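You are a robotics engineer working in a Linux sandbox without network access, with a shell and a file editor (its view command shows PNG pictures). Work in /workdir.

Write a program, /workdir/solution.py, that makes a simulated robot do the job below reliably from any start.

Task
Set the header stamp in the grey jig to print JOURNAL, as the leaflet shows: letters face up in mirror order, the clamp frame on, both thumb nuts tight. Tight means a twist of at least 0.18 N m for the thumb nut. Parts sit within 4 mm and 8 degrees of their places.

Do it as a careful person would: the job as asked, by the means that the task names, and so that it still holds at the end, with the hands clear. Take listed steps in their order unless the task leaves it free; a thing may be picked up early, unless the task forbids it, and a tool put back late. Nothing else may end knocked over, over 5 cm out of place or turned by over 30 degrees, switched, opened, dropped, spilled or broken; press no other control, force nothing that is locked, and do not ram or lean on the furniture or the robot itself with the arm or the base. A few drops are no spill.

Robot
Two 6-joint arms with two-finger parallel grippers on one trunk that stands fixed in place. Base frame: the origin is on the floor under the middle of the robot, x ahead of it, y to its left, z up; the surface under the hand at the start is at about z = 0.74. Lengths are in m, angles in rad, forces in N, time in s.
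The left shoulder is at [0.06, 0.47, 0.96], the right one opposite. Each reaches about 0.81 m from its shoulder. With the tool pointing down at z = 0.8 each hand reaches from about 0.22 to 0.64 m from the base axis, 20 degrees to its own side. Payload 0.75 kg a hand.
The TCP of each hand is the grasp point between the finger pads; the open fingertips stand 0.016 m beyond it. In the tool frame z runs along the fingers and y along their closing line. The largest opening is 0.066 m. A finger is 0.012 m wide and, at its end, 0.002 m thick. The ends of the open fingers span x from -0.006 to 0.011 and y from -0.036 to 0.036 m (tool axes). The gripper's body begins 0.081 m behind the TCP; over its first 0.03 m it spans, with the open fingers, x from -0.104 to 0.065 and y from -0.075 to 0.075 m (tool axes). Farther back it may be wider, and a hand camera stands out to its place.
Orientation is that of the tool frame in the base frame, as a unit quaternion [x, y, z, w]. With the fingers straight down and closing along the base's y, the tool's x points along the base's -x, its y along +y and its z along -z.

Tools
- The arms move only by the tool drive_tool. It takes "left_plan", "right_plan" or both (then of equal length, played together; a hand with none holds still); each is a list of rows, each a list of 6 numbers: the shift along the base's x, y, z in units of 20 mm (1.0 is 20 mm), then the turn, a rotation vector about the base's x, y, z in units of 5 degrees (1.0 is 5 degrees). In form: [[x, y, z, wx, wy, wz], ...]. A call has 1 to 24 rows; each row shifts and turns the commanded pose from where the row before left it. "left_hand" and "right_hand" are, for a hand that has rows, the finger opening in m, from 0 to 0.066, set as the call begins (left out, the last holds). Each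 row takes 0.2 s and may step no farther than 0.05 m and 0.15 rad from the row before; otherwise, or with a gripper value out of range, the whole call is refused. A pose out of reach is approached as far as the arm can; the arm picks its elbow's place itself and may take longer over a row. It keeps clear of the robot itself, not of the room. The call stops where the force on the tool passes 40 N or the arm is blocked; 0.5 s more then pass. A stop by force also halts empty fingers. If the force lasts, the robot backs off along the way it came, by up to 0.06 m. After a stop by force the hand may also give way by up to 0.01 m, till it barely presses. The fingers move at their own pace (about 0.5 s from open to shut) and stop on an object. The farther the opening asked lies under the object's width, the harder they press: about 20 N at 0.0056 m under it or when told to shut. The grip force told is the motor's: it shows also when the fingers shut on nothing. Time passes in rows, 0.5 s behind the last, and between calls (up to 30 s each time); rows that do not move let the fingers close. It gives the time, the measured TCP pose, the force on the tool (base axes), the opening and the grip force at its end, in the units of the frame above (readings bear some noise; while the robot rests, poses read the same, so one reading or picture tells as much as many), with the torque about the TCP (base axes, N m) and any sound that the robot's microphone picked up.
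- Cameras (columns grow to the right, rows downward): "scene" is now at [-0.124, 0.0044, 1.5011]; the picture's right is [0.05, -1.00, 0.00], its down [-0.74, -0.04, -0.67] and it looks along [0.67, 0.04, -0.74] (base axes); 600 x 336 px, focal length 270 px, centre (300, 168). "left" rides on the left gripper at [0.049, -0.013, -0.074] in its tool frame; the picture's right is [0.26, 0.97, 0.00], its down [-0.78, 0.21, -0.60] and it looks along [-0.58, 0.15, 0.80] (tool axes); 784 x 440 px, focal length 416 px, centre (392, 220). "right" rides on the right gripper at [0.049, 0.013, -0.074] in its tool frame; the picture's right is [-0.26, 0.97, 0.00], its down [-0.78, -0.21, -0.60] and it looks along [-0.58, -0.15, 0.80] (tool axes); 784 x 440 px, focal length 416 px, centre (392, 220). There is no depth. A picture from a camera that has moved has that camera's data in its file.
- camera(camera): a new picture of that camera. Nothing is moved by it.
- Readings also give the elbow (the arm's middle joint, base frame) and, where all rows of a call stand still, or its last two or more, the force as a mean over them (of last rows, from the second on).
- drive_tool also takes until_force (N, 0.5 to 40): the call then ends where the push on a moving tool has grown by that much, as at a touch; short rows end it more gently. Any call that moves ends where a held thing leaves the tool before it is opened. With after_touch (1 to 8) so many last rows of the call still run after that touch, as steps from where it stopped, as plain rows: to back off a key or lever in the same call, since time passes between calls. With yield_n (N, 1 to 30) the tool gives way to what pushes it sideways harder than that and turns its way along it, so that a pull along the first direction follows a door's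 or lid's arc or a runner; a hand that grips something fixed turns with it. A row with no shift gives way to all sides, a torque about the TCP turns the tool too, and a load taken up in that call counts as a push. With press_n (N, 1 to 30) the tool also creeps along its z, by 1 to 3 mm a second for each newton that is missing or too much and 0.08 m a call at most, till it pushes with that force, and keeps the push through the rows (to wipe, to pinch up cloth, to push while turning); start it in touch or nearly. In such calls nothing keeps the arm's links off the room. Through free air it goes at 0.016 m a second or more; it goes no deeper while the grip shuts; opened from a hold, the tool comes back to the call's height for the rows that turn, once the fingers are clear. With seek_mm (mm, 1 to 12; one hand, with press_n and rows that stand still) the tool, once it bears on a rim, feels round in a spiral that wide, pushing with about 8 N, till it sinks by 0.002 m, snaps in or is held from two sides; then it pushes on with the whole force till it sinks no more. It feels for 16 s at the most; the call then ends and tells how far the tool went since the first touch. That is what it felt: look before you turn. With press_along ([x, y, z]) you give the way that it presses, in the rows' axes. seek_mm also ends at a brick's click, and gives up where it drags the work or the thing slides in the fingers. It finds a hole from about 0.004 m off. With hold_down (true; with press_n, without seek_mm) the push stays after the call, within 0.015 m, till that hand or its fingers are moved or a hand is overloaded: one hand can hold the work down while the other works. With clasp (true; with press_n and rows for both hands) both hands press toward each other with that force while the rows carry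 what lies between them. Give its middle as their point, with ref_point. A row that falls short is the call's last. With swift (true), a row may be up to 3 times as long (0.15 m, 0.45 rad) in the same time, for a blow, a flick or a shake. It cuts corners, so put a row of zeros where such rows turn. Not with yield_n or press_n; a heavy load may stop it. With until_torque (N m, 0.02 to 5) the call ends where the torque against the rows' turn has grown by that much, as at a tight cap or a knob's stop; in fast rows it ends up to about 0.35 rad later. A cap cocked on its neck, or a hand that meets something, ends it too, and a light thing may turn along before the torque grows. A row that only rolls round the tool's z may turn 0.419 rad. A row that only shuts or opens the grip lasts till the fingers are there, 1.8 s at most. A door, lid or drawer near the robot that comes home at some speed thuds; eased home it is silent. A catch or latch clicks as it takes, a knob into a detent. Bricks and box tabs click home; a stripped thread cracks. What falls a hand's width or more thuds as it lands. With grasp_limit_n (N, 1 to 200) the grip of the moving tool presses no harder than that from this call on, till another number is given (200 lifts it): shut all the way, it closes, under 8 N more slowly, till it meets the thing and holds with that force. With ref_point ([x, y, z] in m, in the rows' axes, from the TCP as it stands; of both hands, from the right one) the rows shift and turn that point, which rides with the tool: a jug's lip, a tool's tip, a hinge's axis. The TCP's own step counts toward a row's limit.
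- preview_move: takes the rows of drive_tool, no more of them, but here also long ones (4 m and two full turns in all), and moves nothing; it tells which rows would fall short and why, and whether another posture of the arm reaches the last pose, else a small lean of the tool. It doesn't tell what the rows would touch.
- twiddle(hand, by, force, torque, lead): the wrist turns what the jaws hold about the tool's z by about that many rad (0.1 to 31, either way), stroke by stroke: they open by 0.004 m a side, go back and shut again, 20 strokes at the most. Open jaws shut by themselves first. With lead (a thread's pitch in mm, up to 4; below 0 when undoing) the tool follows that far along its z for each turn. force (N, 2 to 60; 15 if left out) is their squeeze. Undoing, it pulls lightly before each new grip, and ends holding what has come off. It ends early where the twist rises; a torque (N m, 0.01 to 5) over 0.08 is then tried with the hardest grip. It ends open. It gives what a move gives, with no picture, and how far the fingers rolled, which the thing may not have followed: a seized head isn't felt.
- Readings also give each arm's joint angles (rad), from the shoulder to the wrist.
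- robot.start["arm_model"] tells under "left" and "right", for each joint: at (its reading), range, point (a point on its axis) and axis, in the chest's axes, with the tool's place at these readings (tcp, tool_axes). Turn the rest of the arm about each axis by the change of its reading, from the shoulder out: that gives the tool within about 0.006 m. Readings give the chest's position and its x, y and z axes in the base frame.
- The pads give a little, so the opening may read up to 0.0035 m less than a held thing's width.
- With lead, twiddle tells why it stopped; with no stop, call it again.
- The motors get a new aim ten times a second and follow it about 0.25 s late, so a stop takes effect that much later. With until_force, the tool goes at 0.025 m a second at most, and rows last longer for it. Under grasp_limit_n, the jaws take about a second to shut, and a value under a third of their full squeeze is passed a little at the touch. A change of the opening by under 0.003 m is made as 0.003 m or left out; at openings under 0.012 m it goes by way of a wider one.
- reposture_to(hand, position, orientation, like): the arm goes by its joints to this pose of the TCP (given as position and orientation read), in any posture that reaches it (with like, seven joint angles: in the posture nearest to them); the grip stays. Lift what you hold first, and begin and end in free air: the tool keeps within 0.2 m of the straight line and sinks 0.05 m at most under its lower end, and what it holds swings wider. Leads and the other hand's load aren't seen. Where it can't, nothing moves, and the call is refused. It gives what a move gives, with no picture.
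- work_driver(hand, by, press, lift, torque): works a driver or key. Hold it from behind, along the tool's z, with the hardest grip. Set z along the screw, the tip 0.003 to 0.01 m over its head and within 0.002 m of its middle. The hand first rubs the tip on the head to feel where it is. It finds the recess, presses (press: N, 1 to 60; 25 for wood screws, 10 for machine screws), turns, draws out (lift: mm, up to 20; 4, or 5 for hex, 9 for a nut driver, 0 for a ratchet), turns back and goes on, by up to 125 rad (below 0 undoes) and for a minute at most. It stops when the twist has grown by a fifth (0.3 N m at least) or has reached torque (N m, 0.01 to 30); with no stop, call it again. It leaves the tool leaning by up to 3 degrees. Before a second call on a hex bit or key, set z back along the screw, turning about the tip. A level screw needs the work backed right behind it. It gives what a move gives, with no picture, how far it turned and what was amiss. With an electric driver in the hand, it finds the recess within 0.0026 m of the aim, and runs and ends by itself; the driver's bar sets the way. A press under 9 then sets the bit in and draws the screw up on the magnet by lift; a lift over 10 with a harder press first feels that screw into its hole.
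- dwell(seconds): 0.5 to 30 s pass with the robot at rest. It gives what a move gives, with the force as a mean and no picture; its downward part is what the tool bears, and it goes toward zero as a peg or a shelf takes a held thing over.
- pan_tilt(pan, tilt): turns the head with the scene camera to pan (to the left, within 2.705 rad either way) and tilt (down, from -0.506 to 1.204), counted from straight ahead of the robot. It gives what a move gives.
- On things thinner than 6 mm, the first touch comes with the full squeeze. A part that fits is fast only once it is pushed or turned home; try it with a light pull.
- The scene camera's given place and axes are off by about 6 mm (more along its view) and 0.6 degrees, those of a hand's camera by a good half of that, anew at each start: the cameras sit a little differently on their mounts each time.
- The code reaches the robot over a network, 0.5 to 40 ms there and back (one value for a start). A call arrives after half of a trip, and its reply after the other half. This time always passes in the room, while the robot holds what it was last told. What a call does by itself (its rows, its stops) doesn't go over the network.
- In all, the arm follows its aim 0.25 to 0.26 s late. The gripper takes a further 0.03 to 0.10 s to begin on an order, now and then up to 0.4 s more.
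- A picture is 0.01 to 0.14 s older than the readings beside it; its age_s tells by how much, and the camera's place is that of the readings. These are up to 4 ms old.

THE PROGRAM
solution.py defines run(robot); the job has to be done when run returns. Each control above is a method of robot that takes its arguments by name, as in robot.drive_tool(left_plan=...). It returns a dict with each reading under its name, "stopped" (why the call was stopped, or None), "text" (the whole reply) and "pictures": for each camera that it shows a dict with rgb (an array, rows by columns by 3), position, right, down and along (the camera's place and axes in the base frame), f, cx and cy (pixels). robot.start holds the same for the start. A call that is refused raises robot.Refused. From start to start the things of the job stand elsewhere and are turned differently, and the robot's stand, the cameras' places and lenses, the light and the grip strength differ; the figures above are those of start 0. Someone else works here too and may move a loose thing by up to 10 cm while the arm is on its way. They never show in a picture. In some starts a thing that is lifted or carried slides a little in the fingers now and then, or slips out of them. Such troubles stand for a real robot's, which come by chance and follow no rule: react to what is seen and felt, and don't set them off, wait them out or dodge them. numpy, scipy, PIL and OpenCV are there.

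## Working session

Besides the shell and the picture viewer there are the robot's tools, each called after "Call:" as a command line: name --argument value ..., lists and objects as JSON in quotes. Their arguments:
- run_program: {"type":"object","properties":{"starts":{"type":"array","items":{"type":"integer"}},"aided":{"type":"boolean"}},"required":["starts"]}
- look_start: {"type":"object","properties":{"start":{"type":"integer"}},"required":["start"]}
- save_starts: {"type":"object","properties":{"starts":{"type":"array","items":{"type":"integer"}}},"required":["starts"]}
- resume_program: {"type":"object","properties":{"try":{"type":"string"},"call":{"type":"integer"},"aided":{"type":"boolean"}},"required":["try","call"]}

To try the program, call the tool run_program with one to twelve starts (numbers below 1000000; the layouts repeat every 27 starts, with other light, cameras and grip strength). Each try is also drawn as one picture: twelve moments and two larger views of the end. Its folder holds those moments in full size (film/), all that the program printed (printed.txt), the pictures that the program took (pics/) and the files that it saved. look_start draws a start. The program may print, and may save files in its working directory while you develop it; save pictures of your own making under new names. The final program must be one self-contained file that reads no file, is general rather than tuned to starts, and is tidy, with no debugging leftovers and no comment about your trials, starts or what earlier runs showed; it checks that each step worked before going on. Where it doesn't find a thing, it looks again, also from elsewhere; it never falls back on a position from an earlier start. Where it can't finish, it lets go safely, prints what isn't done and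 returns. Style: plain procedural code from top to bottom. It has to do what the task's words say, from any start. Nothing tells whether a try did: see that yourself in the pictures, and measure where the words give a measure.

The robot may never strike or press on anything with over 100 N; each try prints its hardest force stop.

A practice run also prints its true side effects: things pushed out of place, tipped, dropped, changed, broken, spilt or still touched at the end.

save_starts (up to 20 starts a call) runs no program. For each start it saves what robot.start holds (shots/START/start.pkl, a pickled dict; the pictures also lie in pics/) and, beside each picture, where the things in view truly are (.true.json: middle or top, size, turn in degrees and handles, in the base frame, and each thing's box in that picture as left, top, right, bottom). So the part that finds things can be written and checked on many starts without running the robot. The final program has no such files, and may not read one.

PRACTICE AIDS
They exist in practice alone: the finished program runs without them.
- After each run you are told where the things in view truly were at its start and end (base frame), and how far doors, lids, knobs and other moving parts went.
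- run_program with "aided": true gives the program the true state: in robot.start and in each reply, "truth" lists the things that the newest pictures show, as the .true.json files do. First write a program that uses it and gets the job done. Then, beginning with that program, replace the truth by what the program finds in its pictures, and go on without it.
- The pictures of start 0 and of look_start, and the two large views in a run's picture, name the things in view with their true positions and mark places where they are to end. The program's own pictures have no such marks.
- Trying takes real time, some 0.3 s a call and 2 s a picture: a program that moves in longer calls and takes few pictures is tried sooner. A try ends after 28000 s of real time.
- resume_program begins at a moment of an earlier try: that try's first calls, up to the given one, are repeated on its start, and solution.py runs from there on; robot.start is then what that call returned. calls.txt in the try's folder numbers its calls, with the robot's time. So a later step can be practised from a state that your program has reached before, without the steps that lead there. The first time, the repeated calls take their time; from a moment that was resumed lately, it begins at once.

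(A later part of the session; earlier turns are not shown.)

```bash
cd /workdir && cat src/e_plan.py
```

```text
# ---------------------------------------------------------------- choosing grips

CORNER, CELLS, COARSE = np.array([150.0, -640.0]), (700, 1280), 4
LIMITS = np.array([[-2.6, -1.2, BENT + 0.33, -2.9, 0.25, -2.95], [2.6, 1.205, 2.6, 2.9, 2.12, 2.95]])
EASE, DREAD = np.array([0.3, 0.08, 0.45, 0.3, 0.3, 0.4]), np.array([3, 3, 5, 3, 3, 3])
OPENING, PAD = 15.0, 11.0
DETOUR, SETBACK = 7.0, 1.5  # costs of a stop on the way, and of each earlier go at the goal with the same arm
TRUNK = (205.0, 845.0)  # its front and its top


def finger_points(rises):
    """Points round a finger, and for each how much of the spare opening it takes."""
    rows = [(x, y, 16 - d, spare) for d in rises for x in (-6 - 0.2 * d, 0, 6 + 0.33 * d)
            for y, spare in ((-1, 0), (0, 0.5), (0, 1), (2 + 0.31 * d, 1))]
    return np.array(rows, float)


TIPS, KNUCKLES = finger_points((0, 4, 8, 12, 16, 22)), finger_points((34, 48, 62, 76))
PALM = np.array([[x, y, -81] for x in np.linspace(-104, 65, 11) for y in np.linspace(-75, 75, 9)
                 if abs(y) < 76 + min(0, x + 70, 40 - x) * 0.8] + [[65, y, -61] for y in (-30, -10, 10, 30)], float)


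def grip_at(point, closing, tilt, roll=0):
    """The tool's pose with its pads on a point: closing line turned from y, rolled off the level, tool tilted about it."""
    R = turn(Z, closing) @ turn(X, roll) @ turn(Y, tilt) @ DOWN
    return pose(np.array(point, float) - PAD * R[:, 2], R)


def over_tips(tilt):
    return 5 * np.cos(np.radians(tilt)) + 6 * abs(np.sin(np.radians(tilt)))


def new_part(name, shape, grips, symmetry, fuss):
    """grips: (tool pose, width held, effort); fuss: the lean of the tool, in degrees, that begins to matter at the stamp."""
    tools, widths, efforts = map(np.array, zip(*grips))
    turns = np.array([pose(R=turn(Z, 360 * k / symmetry)) for k in range(symmetry)])
    return Bag(name=name, shape=shape, tools=tools, widths=widths, efforts=efforts, turns=turns, fuss=fuss,
               pose=None, last=None, goal=None, done=False, fallen=False, unread=False, waits=False, tries=0, goes=[])


def new_parts():
    parts, tilts = {}, range(-180, 180, 5)
    for letter in WORD:
        grips = [(grip_at((0, y, 25), closing, tilt), 20, (y / 4) ** 2)
                 for closing in (-90, 90) for tilt in range(-115, 116, 5) for y in (-7, -4, -2, 0, 1, 2, 3, 4, 5, 7)]
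        grips += [(grip_at((x, 0, z), closing, tilt), WIDTH[letter], 2 + (x / 5) ** 2)
                  for closing in (0, 180) for tilt in tilts for x in (-5, 0, 5) for z in (12, 24)]
        parts[letter] = new_part(letter, LETTERS[letter], grips, 1, 16)
    grips = [(grip_at((0, y, 1.5 + over_tips(tilt)), 90, tilt), 40, (y / 18) ** 2)
             for tilt in range(-42, 43, 3) for y in range(-80, 81, 10)]
    grips += [(grip_at((np.sign(tilt), side * 81.9, 1.5 + over_tips(tilt)), 0, tilt), 48.2, 4) for tilt in range(-36, 37, 3) for side in SIDES]
    parts["frame"] = new_part("frame", FRAME, grips, 2, 20)
    grips = [(grip_at((0, 0, 4 + over_tips(tilt)), 0, tilt), NUT_WIDTH, 0) for tilt in [*range(-52, 53, 2), -1, 1]]
    grips += [(grip_at((0, 0, 8.5 if tilt < 125 else 11.5 - over_tips(180 - tilt)), 0, side * tilt), NUT_WIDTH, 0)
              for tilt in range(56, 181, 2) for side in SIDES]
    grips.append((grip_at((0, 0, 6.5), 0, 0, 90), 13, 6))
    for name in ("first nut", "second nut"):
        parts[name] = new_part(name, NUT, grips, 36, 16)
    return parts


def cells(points):
    return np.clip((points[..., :2] - CORNER).astype(int), 0, np.array(CELLS) - 1)


def standing(world, but=None):
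    """The shapes and poses of all that is known to stand on the table."""
    return [(STAMP, world.stamp.pose)] + [(p.shape, p.pose) for p in world.parts.values() if p.pose is not None and p is not but]


def height_maps(world, part):
    """Heights over the table of all but one part, the robot's trunk included, grown sideways by 1, 4, 7 and 16 mm."""
    covered = cv2.resize((~world.bare).astype(np.uint8), CELLS[::-1], interpolation=cv2.INTER_NEAREST)
    heights = (11.0 * covered - 7 * cv2.erode(covered, np.ones((29, 29), np.uint8))).astype(np.float32)
    for shape, T in standing(world, part) + world.rests:
        for low, high, radius, _ in shape.solids:
            outline = (low + high)[:2] / 2 + radius * ROUND if radius else [(x, y) for x in (low[0], high[0]) for y in (low[1], high[1])]
            corners = carry(T, [(*xy, z) for xy in outline for z in (low[2], high[2] + 2 * (shape is not NUT and bool(shape.prints)))])
            inside = np.zeros(CELLS, np.uint8)
            cv2.fillConvexPoly(inside, cv2.convexHull(cells(corners)[:, ::-1].astype(np.int32)), 1)
            heights[inside > 0] = np.maximum(heights[inside > 0], corners[:, 2].max() - TABLE)
    heights[:int(TRUNK[0] - CORNER[0])] = TRUNK[1] - TABLE
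    back = max(world.stamp.pose[0, 3] + 200, 0 if part.pose is None else part.pose[0, 3] + 45)
    heights = np.maximum(heights, 4 * (CORNER[0] + np.arange(CELLS[0], dtype=np.float32)[:, None] - np.float32(back)))
    return [cv2.dilate(heights, cv2.getStructuringElement(cv2.MORPH_ELLIPSE, (2 * r + 1,) * 2)) for r in (1, 4, 7, 16)]


def strain(arm, tools):
    """How near tool poses bring the arm to its limits; inf beyond them."""
    q = read_joints(arm, tools)
    room = np.minimum(q - LIMITS[0], LIMITS[1] - q)
    return np.where(room.min(-1) > 0, np.maximum(0, 1 - room / EASE) ** 2 @ DREAD, np.inf)


def clearance(heights, tools, points):
    placed = points @ tools[:, :3, :3].transpose(0, 2, 1) + tools[:, None, :3, 3]
    i = cells(placed)
    return (placed[..., 2] - TABLE - heights[i[..., 0], i[..., 1]]).min(1)


def both_fingers(points, widths):
    one = points[:, :3] + (widths[:, None] + OPENING * points[:, 3])[..., None] / 2 * Y
    return np.concatenate([one, one * [1, -1, 1]], 1)


def slant(tools):
    return np.degrees(np.arccos(np.clip(-tools[..., 2, 2], -1, 1)))


def grip_costs(arm, part, place, tools, widths, maps):
    """For each symmetry of a part at a place and each grip: how awkward it is; inf where the hand can't be there."""
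    tools = place @ part.turns[:, None] @ tools
    costs, ok = np.full(tools.shape[:2], np.inf), slant(tools) < 53
    costs[ok] = np.maximum(strain(arm, tools[ok]), strain(arm, pose(28 * Z) @ tools[ok])) + (slant(tools[ok]) / 28) ** 2
    ok = np.isfinite(costs)
    if ok.any():
        tools, widths = tools[ok], np.broadcast_to(widths, ok.shape)[ok]
        tips = both_fingers(TIPS, widths)
        body = np.concatenate([both_fingers(KNUCKLES, widths), np.broadcast_to(PALM, (len(tools), *PALM.shape))], 1)
        free = (clearance(maps[0], tools, tips) > 0.2) & (clearance(maps[2], tools, body) > 3)
        tight = 1.0 * (clearance(maps[1], tools, tips) < 0.2) + np.clip((16 - clearance(maps[3], tools, body)) / 6, 0, 3)
        costs[ok] += np.where(free, tight, np.inf)
    return costs


def free_spots(part, maps, yaws):
    """Poses on the bare table, with room all round, where a part can be put down to be taken anew."""
    room = cv2.distanceTransform((maps[0] < 1).astype(np.uint8), cv2.DIST_L2, 5)
    x, y = np.meshgrid(np.arange(290.0, 470, 15), np.arange(-260.0, 261, 15))
    points, spots = np.c_[x.ravel(), y.ravel(), np.full(x.size, TABLE)], []
    axis = np.outer(np.linspace(-1, 1, 7), Y) * max(0, part.shape.points[:, 1].max() - 20)
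    for yaw in yaws:
        i = cells(points[:, None] + axis @ turn(Z, yaw).T)
        least = room[i[..., 0], i[..., 1]].min(1)
        worth = np.where(least > 34, np.minimum(least, 65) - norm(points[:, :2] - [370, 0]) / 8, -np.inf)
        for _ in range(3):
            best = worth.argmax()
            if np.isfinite(worth[best]):
                spots.append(pose(points[best], turn(Z, yaw)))
            worth[norm(points - points[best]) < 70] = -np.inf
    return spots


def lying(part, spot, R):
    """The pose of a part that is turned by R and touches the table at a spot."""
    points = part.shape.points @ R.T
    return spot @ pose(-np.r_[(points.min(0) + points.max(0))[:2] / 2, points[:, 2].min()], R)


def stopovers(world, part, maps, endings):
    """Poses at which to let a part go on the table, each with the cost of going on from there.

    A fallen part may be let go a little aslant, to tip upright, or lying, to be turned further with the next grip."""
    upright = [np.eye(3)] + [turn(axis, 13 * side) for axis in (X, Y) for side in SIDES if part.fallen]
    ways = [(upright, endings, 360 // len(part.turns))]
    if part.fallen:
        sides = [(X, 90), (X, 180)] if part.shape is NUT else [(X, 90), (X, -90), (Y, 100), (Y, -100), (X, 180)]
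        for axis, angle in sides:
            quarters = round(abs(angle) / 90)
            left = slant(part.tools) - 90 * (quarters - 1)
            raising = np.where(left < 56, 30 * quarters + (left / 28) ** 2 + part.efforts, np.inf)
            ways.append(([turn(axis, angle)], [raising, raising], 360 if abs(angle) < 180 else 360 // len(part.turns)))
    for turns, later, yaws in ways:
        for spot in free_spots(part, maps, range(0, yaws, 30)):
            onward = min((grip_costs(arm, part, lying(part, spot, turns[0]), part.tools[ok], part.widths[ok], maps) + costs[ok]).min(initial=np.inf)
                         for arm, costs in zip(world.arms, later) for ok in [np.isfinite(costs)])
            for R in turns if np.isfinite(onward) else ():
                yield lying(part, spot, R), onward + DETOUR


def cheapest_way(world, part, maps, tools, widths, beginnings, held, direct):
    """The best of these grips and where to take the part with it: to its goal, or first to a free spot.

    A grip that is yet to be taken needs room to spare at the goal, so that it still does once it is held."""
    aside = 2.5 * (part.name in WORD)
    strict, lenient = [(0, 0, 1), (0, 1.6 * aside, 5)], [(0, aside, 3.5)]

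    def at_goal(arm, tools, widths, shifts):
        costs = np.max([grip_costs(arm, part, part.goal @ pose(shift), tools, widths, maps) for shift in shifts], 0)
        return costs + (slant(tools) / part.fuss) ** 2 + SETBACK * part.goes.count(arm.name)

    def consider(best, arm, place, costs, final):
        total = beginnings[arm.name].min(0) + costs.min(0)
        k = total.argmin()
        if total[k] >= best.cost:
            return best
        return Bag(cost=total[k], arm=arm, width=widths[k], final=final, place=place @ part.turns[costs[:, k].argmin()],
                   grip=inv(part.turns[beginnings[arm.name][:, k].argmin()] @ tools[k]))

    best, arms = Bag(cost=np.inf), [arm for arm in world.arms if np.isfinite(beginnings[arm.name]).any()]
    for arm in arms if direct and not (part.fallen or part.waits) else ():
        best = consider(best, arm, part.goal, at_goal(arm, tools, widths, lenient if held else strict), True)
    if best.cost > DETOUR and arms:
        anyhow = np.where(slant(part.tools) < 30, 0 if part.fallen else 25, np.inf)
        endings = [np.minimum(at_goal(arm, part.tools, part.widths, strict).min(0), anyhow) + part.efforts for arm in world.arms]
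        for spot, onward in stopovers(world, part, maps, endings):
            for arm in arms if onward < best.cost else ():
                costs = grip_costs(arm, part, moved(spot, (3.5 if held else 1) * Z), tools, widths, maps)
                best = consider(best, arm, spot, costs + onward, False)
    return best


def plan_pick(world, part):
    """Where no grip is quite free, the fingers may come to rest on what lies beside the part."""
    maps, sunk = height_maps(world, part), TABLE - carry(part.pose, part.shape.points)[:, 2].min()
    place = moved(part.pose, max(0.0, sunk) * Z)
    for give in (0, 4, 9):
        lower = [np.maximum(heights - give, 0) for heights in maps]
        picks = {arm.name: grip_costs(arm, part, place, part.tools, part.widths, lower) + part.efforts for arm in world.arms}
        ok = np.isfinite(np.vstack(list(picks.values()))).any(0)
        plan = cheapest_way(world, part, maps, part.tools[ok], part.widths[ok], {name: c[:, ok] for name, c in picks.items()}, False, True)
        if np.isfinite(plan.cost):
            break
    return plan


def plan_place(world, arm, direct):
    holds = {other.name: np.full((1, 1), 0 if other is arm else np.inf) for other in world.arms}
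    return cheapest_way(world, arm.load, height_maps(world, arm.load), inv(arm.grip)[None], np.array([arm.width]), holds, True, direct)
```

```bash
cd /workdir && sed -n 1,420p src/g_job.py
```

```text
# ---------------------------------------------------------------- the job

RESTING = np.diag(np.r_[2, 2, 1.5, 0.015, 0.015, 0.05] ** 2)
PATIENCE = 2600  # s
TIGHT, WRIST_FRICTION, STROKE, NUT_GAP = 0.18, 0.04, 2.85, 38.0
IN_HAND = np.diag(np.r_[2, 0.6, 2, 0.03, 0.1, 0.03] ** 2)
LONG_IN_HAND = np.diag(np.r_[2, 0.4, 1.5, 0.003, 0.05, 0.003] ** 2)
FRAME_AIMS = [(0, 0, 0), (0, 0.9, 0), (0, -0.9, 0), (1, 0, 0), (-0.8, 0, 0)]


def lose(part):
    part.last, part.pose, part.done = part.pose if part.pose is not None else part.last, None, False


def mistrust(world, part, place):
    """Gives up a part's pose. What seemed to be a fallen part there has to show more clearly to be believed again."""
    if part.fallen:
        world.mirages.append(carry(place, part.shape.points).mean(0))
    lose(part)


def pick(world, part):
    """Looks at a part from above its grip, takes it and checks the hold. Gives the arm that holds it, or None."""
    for _ in range(3):
        plan, before = plan_pick(world, part), part.pose
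        if not np.isfinite(plan.cost):
            return mistrust(world, part, before)
        arm, tool = plan.arm, part.pose @ inv(plan.grip)
        make_way(world, arm)
        travel(world, arm, moved(tool, max(40, CLEAR - 6 - lowest(arm, tool)) * tool[:3, 2] / tool[2, 2]), WIDE)
        view = look(world, arm)
        if not refind(world, view, part, RESTING * (5 if part.fallen else 1)):
            lose(part)
        notice(world, view, part.fallen)
        if part.pose is None:
            return mistrust(world, part, before)
        if seated(world, part) or part.unread and not part.fallen:
            return None
        if part.shape is NUT:
            part.pose = part.pose @ pose(R=turn(Z, -yaw_of(inv(before) @ part.pose)))
        change = between(before, part.pose)
        if norm(change[:3]) + 60 * norm(change[3:]) < 9:
            break
    else:
        return None
    if not line_up(world, arm, plan.grip, moved(part.pose, 4 * Z), 1.4, gap=plan.width + OPENING):
        return None
    sink(world, arm, plan.grip, part.pose)
    set_fingers(world, arm, 0)
    if abs(arm.gap - plan.width + 1.5) > 3.5:
        set_fingers(world, arm, plan.width + OPENING)
        return mistrust(world, part, part.pose) if part.fallen else None
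    grip = inv(tool_of(arm)) @ part.pose
    off_middle = carry(grip @ inv(plan.grip), PAD * Z)[1]
    arm.load, arm.grip, arm.width = part, moved(grip, -off_middle * Y), plan.width
    part.goes += [arm.name] * plan.final
    lose(part)
    return arm


def squared(grip):
    """A box's pose in the fingers with its sides flat on the pads."""
    axis = grip[:3, np.abs(grip[1, :3]).argmax()]
    return moved(pose(PAD * Z), np.r_[0, 0, 0, np.cross(axis, Y) * np.sign(axis[1])]) @ pose(-PAD * Z) @ grip


def measure_grip(world, arm, view):
    """Measures how the part sits in the fingers, also where it has slid. False where the view doesn't show it there.

    The frame's long edges fit wherever it has slid along them, so its place is always searched for."""
    tool, shape, long = tool_of(arm), arm.load.shape, arm.load.shape is FRAME
    guess, axes, pads = tool @ (squared(arm.grip) if long else arm.grip), np.kron(np.eye(2), tool[:3, :3]), tool @ pose(PAD * Z)
    doubt = axes @ (LONG_IN_HAND if long else IN_HAND) @ axes.T
    fit = fit_edges(view, shape, guess, guess, doubt)
    if long or fit.score < 0.58:
        tilts = (-4, 0, 4) if long else (-30, -15, 0, 15, 30) if shape is NUT else (0,)
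        starts = [pads @ pose((x, 0, z), turn(Y, tilt)) @ inv(pads) @ guess for x in SLIDES for z in (-3, 0, 3) for tilt in tilts]
        starts.append(match_colours(view, shape, guess, 4 * doubt, (), None))
        slid = max((fit_edges(view, shape, T, guess, 4 * doubt) for T in starts), key=lambda fit: fit.score)
        fit = slid if slid.score > max(0.55, fit.score + (0.02 if long else 0.06)) else fit
    if fit.count < 30 or fit.score < 0.45:
        return False
    arm.grip = inv(tool) @ fit.pose
    return True


def in_pocket(world, part):
    if part.pose is None or part.fallen:
        return False
    x, y, z = (inv(world.stamp.pose) @ part.pose)[:3, 3]
    return abs(x) < 2.5 and abs(y) < POCKET_END and abs(z - FLOOR) < 3 and lean_of(part.pose) < 6


def letter_place(world, letter, packed=False):
    """A letter's y in the pocket: against its neighbour as that stands, or with the whole row packed to the right end."""
    k = WORD.index(letter)
    end = -POCKET_END + sum(WIDTH[other] for other in WORD[:k])
    if k and not packed and world.parts[WORD[k - 1]].pose is not None:
        end = max(end, (inv(world.stamp.pose) @ world.parts[WORD[k - 1]].pose)[1, 3] + WIDTH[WORD[k - 1]] / 2)
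    return end + WIDTH[letter] / 2


def goal_of(world, part):
    if part.name in WORD:
        return world.stamp.pose @ pose((0, letter_place(world, part.name), FLOOR))
    if part.shape is FRAME:
        return world.stamp.pose @ pose(RIM * Z)
    return world.stamp.pose @ pose((0, part.side * STUD_Y, THREAD_TOP))


def insert_letter(world, arm, goal):
    """Lowers the held letter into the pocket beside its neighbour, and pushes the row together with it."""
    letter = arm.load.name
    aside = min(3.5, (POCKET_END - letter_place(world, letter) - WIDTH[letter] / 2) / 2 + 0.3)
    if not (line_up(world, arm, arm.grip, goal @ pose((0, max(aside, 3), 37)), 1.6)
            and line_up(world, arm, arm.grip, goal @ pose((0, aside, 11)), 0.9)
            and work_down(world, arm, goal @ pose((0, aside, -0.5)), 3.5)):
        return False
    if letter != WORD[-1]:
        tool, along = goal @ pose((0, aside, -0.5)) @ inv(arm.grip), world.stamp.pose[:2, 1]
        before = (inv(world.stamp.pose) @ tool_of(arm) @ arm.grip)[1, 3]
        push = min(12, before - letter_place(world, letter, True) + 3)
        swing(world, arm, tool, [(*(-share * push * along), 0) for share in (0.35, 0.7, 1)])
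        after = (inv(world.stamp.pose) @ tool_of(arm) @ arm.grip)[1, 3]
        swing(world, arm, tool, [(*((after - before) * along), 0)])
    return True


def insert_frame(world, arm, goal):
    """Lowers the frame over the letters and works it down the studs. It isn't wiggled on top of the letters: they would tip.

    Pressed down, the hand drifts outward and the holes bind on the studs. So it aims a little inward."""
    inward = -outward(arm, goal[:3, 3])
    goal, wiggles = moved(goal, 0.7 * inward), ((1.5, 2 * inward - 2 * Z), (3.5, 2 * inward - 3.5 * Z))
    entry = moved(goal, next(world.frame_aims))
    if not line_up(world, arm, arm.grip, moved(entry, 29 * Z), 0.8, 70) or sink(world, arm, arm.grip, moved(entry, 12 * Z)) > 5.5:
        return False
    arm.load.waits = True
    return work_down(world, arm, moved(goal, 8 * Z), 4, wiggles) and work_down(world, arm, moved(goal, -2 * Z), 5.3, wiggles)


def start_nut(world, arm, goal):
    """Lowers the nut onto its stud. One that the stud may have caught counts as on: lifted, it would take the stamp along.

    Pressed on the stud's tip, the nut drifts outward. It mustn't slide off, or the stud would jam beside a finger."""
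    if not line_up(world, arm, arm.grip, moved(goal, 9 * Z), 0.7):
        return False
    on = work_down(world, arm, moved(goal, -Z), 3.5, ((2.5, -3 * outward(arm, goal[:3, 3])), (2, -Z)))
    miss = between(goal, tool_of(arm) @ arm.grip)
    return on or holding(arm) and miss[2] < 4.3 and norm(miss[:2]) < 2.3


def put_down(world, arm, spot):
    line_up(world, arm, arm.grip, moved(spot, 5 * Z), 3)
    return sink(world, arm, arm.grip, moved(spot, -2.5 * Z)) < 8


def way_in(part, final):
    """The height from which a part is looked at before it is lowered, and what lowers it."""
    if not final:
        return 25, put_down
    return (55, insert_letter) if part.name in WORD else (45, insert_frame) if part.shape is FRAME else (26, start_nut)


def place(world, arm):
    """Takes the held part to its goal, or else to a free spot or back where it was, and lets go there.

    The frame may slide far along the fingers. It goes back whenever it isn't seen in its place there.
    Another part that isn't seen there after a miss is put down, to be taken anew."""
    part, long, seen, missed = arm.load, arm.load.shape is FRAME, True, False
    if long:
        travel(world, arm, aloft(arm, tool_of(arm)))
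        seen = holding(arm) and measure_grip(world, arm, look(world, arm))
    for attempt in range(7 if holding(arm) else 0):
        part.goal = goal_of(world, part)
        plan = plan_place(world, arm, attempt < 5 and (seen or not missed))
        if not np.isfinite(plan.cost) or long and not seen:
            plan = Bag(final=False, place=part.last)
        height, put = way_in(part, plan.final)
        hover = moved(plan.place, height * Z) @ inv(arm.grip)
        travel(world, arm, hover)
        if not holding(arm):
            break
        before, stamp = arm.grip, world.stamp.pose
        seen = measure_grip(world, arm, look(world, arm))
        change = between(before, arm.grip)
        if attempt < 6 and (norm(change[:3]) + 40 * norm(change[3:]) > 6 or not seen and (plan.final if long or missed else attempt < 1)):
            continue
        if put(world, arm, world.stamp.pose @ inv(stamp) @ plan.place) or attempt == 6:
            part.pose, arm.load = tool_of(arm) @ arm.grip, None
            set_fingers(world, arm, arm.width + OPENING)
            travel(world, arm, hover)
            set_fingers(world, arm, WIDE)
            view = look(world, arm)
            if part.fallen or not refind(world, view, part, RESTING):
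                lose(part)
                notice(world, view)
            elif plan.final and part.name in WORD[1:]:
                refind(world, view, world.parts[WORD[WORD.index(part.name) - 1]], RESTING)
            return
        missed = True
        if not holding(arm):
            break
    part.last, arm.load = tool_of(arm), None
    travel(world, arm, aloft(arm, tool_of(arm)), WIDE)


def seated(world, part):
    miss = between(goal_of(world, part), part.pose)
    if part.shape is NUT:
        return norm(miss[:2]) < 5 and -10 < miss[2] < 3 and lean_of(part.pose) < 8
    if part.shape is FRAME:
        return norm(miss[:2]) < 3 and -5 < miss[2] < 2.2 and lean_of(part.pose) < 2.5
    slack = (inv(world.stamp.pose) @ part.pose)[1, 3] - letter_place(world, part.name, True)
    most = 2 if part.name == WORD[-2] and not in_pocket(world, world.parts[WORD[-1]]) else 6
    return in_pocket(world, part) and -2.5 < slack < most and lean_of(part.pose) < 4 and abs(miss[5]) < 0.1 and not part.waits


def find(world, part):
    if part.shape is FRAME:
        return any(find_fallen_frame(world) or find_frame(world) for _ in range(2))
    return any(search(world, [part], views, thorough) for views, thorough in ((12, False), (12, True), (30, True)))


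def row_stands(world):
    """Looks the row over. A letter that no view shows standing in the pocket is to be set anew, with all after it."""
    doubted, middle = [world.parts[letter] for letter in WORD], carry(world.stamp.pose, 60 * Z)
    for yaw in (0, 50, 100):
        view = look_at(world, nearer_arm(world, middle), middle, 170, yaw) if doubted else None
        if view is not None:
            doubted = [part for part in doubted if not (refind(world, view, part, RESTING) and in_pocket(world, part))]
    for part in doubted:
        lose(part)
        for letter in WORD[WORD.index(part.name):]:
            world.parts[letter].done = False
    return not doubted


def bring_nearer(world, part):
    """Moves a part toward its seat. A letter needs room beside it, so the next one comes out first if it's already in."""
    if part.name in WORD[:-1] and not part.fallen:
        later = world.parts[WORD[WORD.index(part.name) + 1]]
        if in_pocket(world, later):
            part, later.waits, later.done = later, True, False
    part.goal, part.tries = goal_of(world, part), part.tries + 1
    arm = pick(world, part)
    if arm is not None:
        place(world, arm)


def grip_nut(world, arm, pads, wrist):
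    """Lets go of a nut on its stud, rolls the wrist to an angle, and grips the nut anew. pads: where the pads are to be."""
    if holding(arm):
        set_fingers(world, arm, NUT_GAP)
    follow(world, arm, lift_path(arm, max(2, pads[2, 3] + PAD + 14 - tool_of(arm)[2, 3])))
    if abs(wrist - arm.q[5]) > 0.1:
        roll(world, arm, wrist - arm.q[5])
    q = read_joints(arm, pads @ pose(-PAD * Z))
    goal = true_tool(arm, np.r_[q[:5], wrist]) @ pose(PAD * Z)
    line_up(world, arm, pose(PAD * Z), goal, 1.1, gap=NUT_GAP)
    miss = between(goal, tool_of(arm) @ pose(PAD * Z))
    if norm(miss[:2]) > 3 or abs(miss[2]) > 3.5:
        return False
    set_fingers(world, arm, 0)
    return holding(arm)


def twist_on(world, arm, pads):
    """Twists a nut on in small steps from a fresh grip, as far as the fingers hold. Gives the greatest twist felt."""
    twists = [WRIST_FRICTION]
    if grip_nut(world, arm, pads, arm.q[5] if arm.q[5] < STROKE - 0.4 else -STROKE):
        while len(twists) < 6 and roll(world, arm, 0.065) and holding(arm):
            twists.append(arm.twist)
    return max(twists) - WRIST_FRICTION


def run_down(world, arm, pads):
    """Turns a nut down its stud, stroke by stroke, till it also resists a fresh grip. Gives the twist felt there.

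    Where mere friction has ended a stroke, the next ones end only at a higher torque."""
    misses, limit = 0, 0.08
    for _ in range(16):
        misses = 0 if grip_nut(world, arm, pads, -STROKE) else misses + 1
        if misses == 3:
            break
        if not misses and not roll(world, arm, 2 * STROKE, until_torque=limit):
            twist, limit = twist_on(world, arm, pads), min(limit + 0.025, 0.13)
            if twist > 0.7 * TIGHT:
                return twist
    return 0.0


def twist_tight(world, arm, pads):
    """Runs a nut down and twists it on from several grips. Gives the twist that two of them have reached."""
    peaks = [0.0, run_down(world, arm, pads)]
    while max(peaks) and len(peaks) < (6 if sorted(peaks)[-2] >= TIGHT else 11):
        peaks.append(twist_on(world, arm, pads))
    return sorted(peaks)[-2]


def tighten(world, nut):
    """Runs a nut down its stud, stroke by stroke, and twists it tight."""
    middle, nut.tries = carry(world.stamp.pose, (0, nut.side * STUD_Y, FRAME_TOP + 11)), nut.tries + 2
    arm = nearer_arm(world, middle)
    leans = np.arange(0, 14, 0.5)
    choices = np.array([pose(middle, turn(np.cross(outward(arm, middle), Z), lean) @ DOWN) for lean in leans])
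    pads = choices[(strain(arm, choices @ pose(-PAD * Z)) + (leans / 5) ** 2).argmin()]
    hover = moved(pads @ pose(-PAD * Z), 30 * Z)
    make_way(world, arm)
    travel(world, arm, true_tool(arm, np.r_[read_joints(arm, hover)[:5], np.clip(arm.q[5], -2, 2)]), WIDE)
    arm.width = NUT_WIDTH
    set_fingers(world, arm, NUT_GAP)
    twist = twist_tight(world, arm, pads)
    if holding(arm):
        set_fingers(world, arm, NUT_GAP)
    travel(world, arm, moved(tool_of(arm), 30 * Z))
    set_fingers(world, arm, WIDE)
    nut.pose, nut.fallen = pose(middle - 11 * Z), False
    if not refind(world, look(world, arm), nut, RESTING + np.diag(np.r_[0, 0, 4, 0, 0, 0])):
        lose(nut)
        return False
    return twist >= TIGHT and nut.pose[2, 3] < TABLE + FRAME_TOP + 2.5


def new_world(robot):
    world = Bag(robot=robot, parts=new_parts(), rests=[], mirages=[], bare=np.zeros(GROUND.shape[:2], bool),
                yaws=cycle((20, 60, -20, 90, 40)), frame_aims=cycle(FRAME_AIMS))
    world.arms = [Bag(name=name, shoulder=np.array([60, 470 * side, 960.0]), errors=np.zeros(15), load=None)
                  for name, side in SHOULDER_SIDE.items()]
    take_readings(world, robot.start)
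    for arm in world.arms:
        reset_aim(arm)
        arm.mount = inv(tool_of(arm)) @ camera_pose(robot.start["pictures"][arm.name])
    world.parts["first nut"].side, world.parts["second nut"].side = SIDES
    return world


def assemble(world):
    """Fits the parts in their order, from wherever they lie or come to lie: the letters, the frame, and each nut.

    The frame only goes on a row that was just seen to stand; off its seat on the stamp, it goes to the table first."""
    while world.time < PATIENCE and all(part.tries < 14 for part in world.parts.values()):
        part = next((part for part in world.parts.values() if not part.done), None)
        if part is None or part.pose is None and not find(world, part):
            return
        if part.unread and not part.fallen:
            read_label(world, part)
            part.unread = False
        part.waits = part.shape is FRAME and part.pose[2, 3] > TABLE + 25
        if seated(world, part):
            part.done = part.shape is not NUT or tighten(world, part)
        elif part.shape is not FRAME or part.waits or row_stands(world):
            bring_nearer(world, part)


def stand_clear(world):
    for arm in world.arms:
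        if arm.load is not None:
            travel(world, arm, moved(arm.load.last, 25 * Z) @ inv(arm.grip))
            put_down(world, arm, arm.load.last)
            arm.load = None
        if arm.gap < NUT_GAP:
            set_fingers(world, arm, arm.gap + OPENING)
        park(world, arm)


def run(robot):
    world = new_world(robot)
    try:
        if any(find_stamp(world) for _ in range(2)):
            find_frame(world)
            search(world, [part for part in world.parts.values() if part.shape is not FRAME], 9)
            assemble(world)
    except robot.Refused as refusal:
        print("The robot refused a move:", refusal)
    stand_clear(world)
    left = [part.name for part in world.parts.values() if not part.done]
    print("Not done: " + ", ".join(left) if left else "JOURNAL is set, the frame is on and both nuts are tight.")
```

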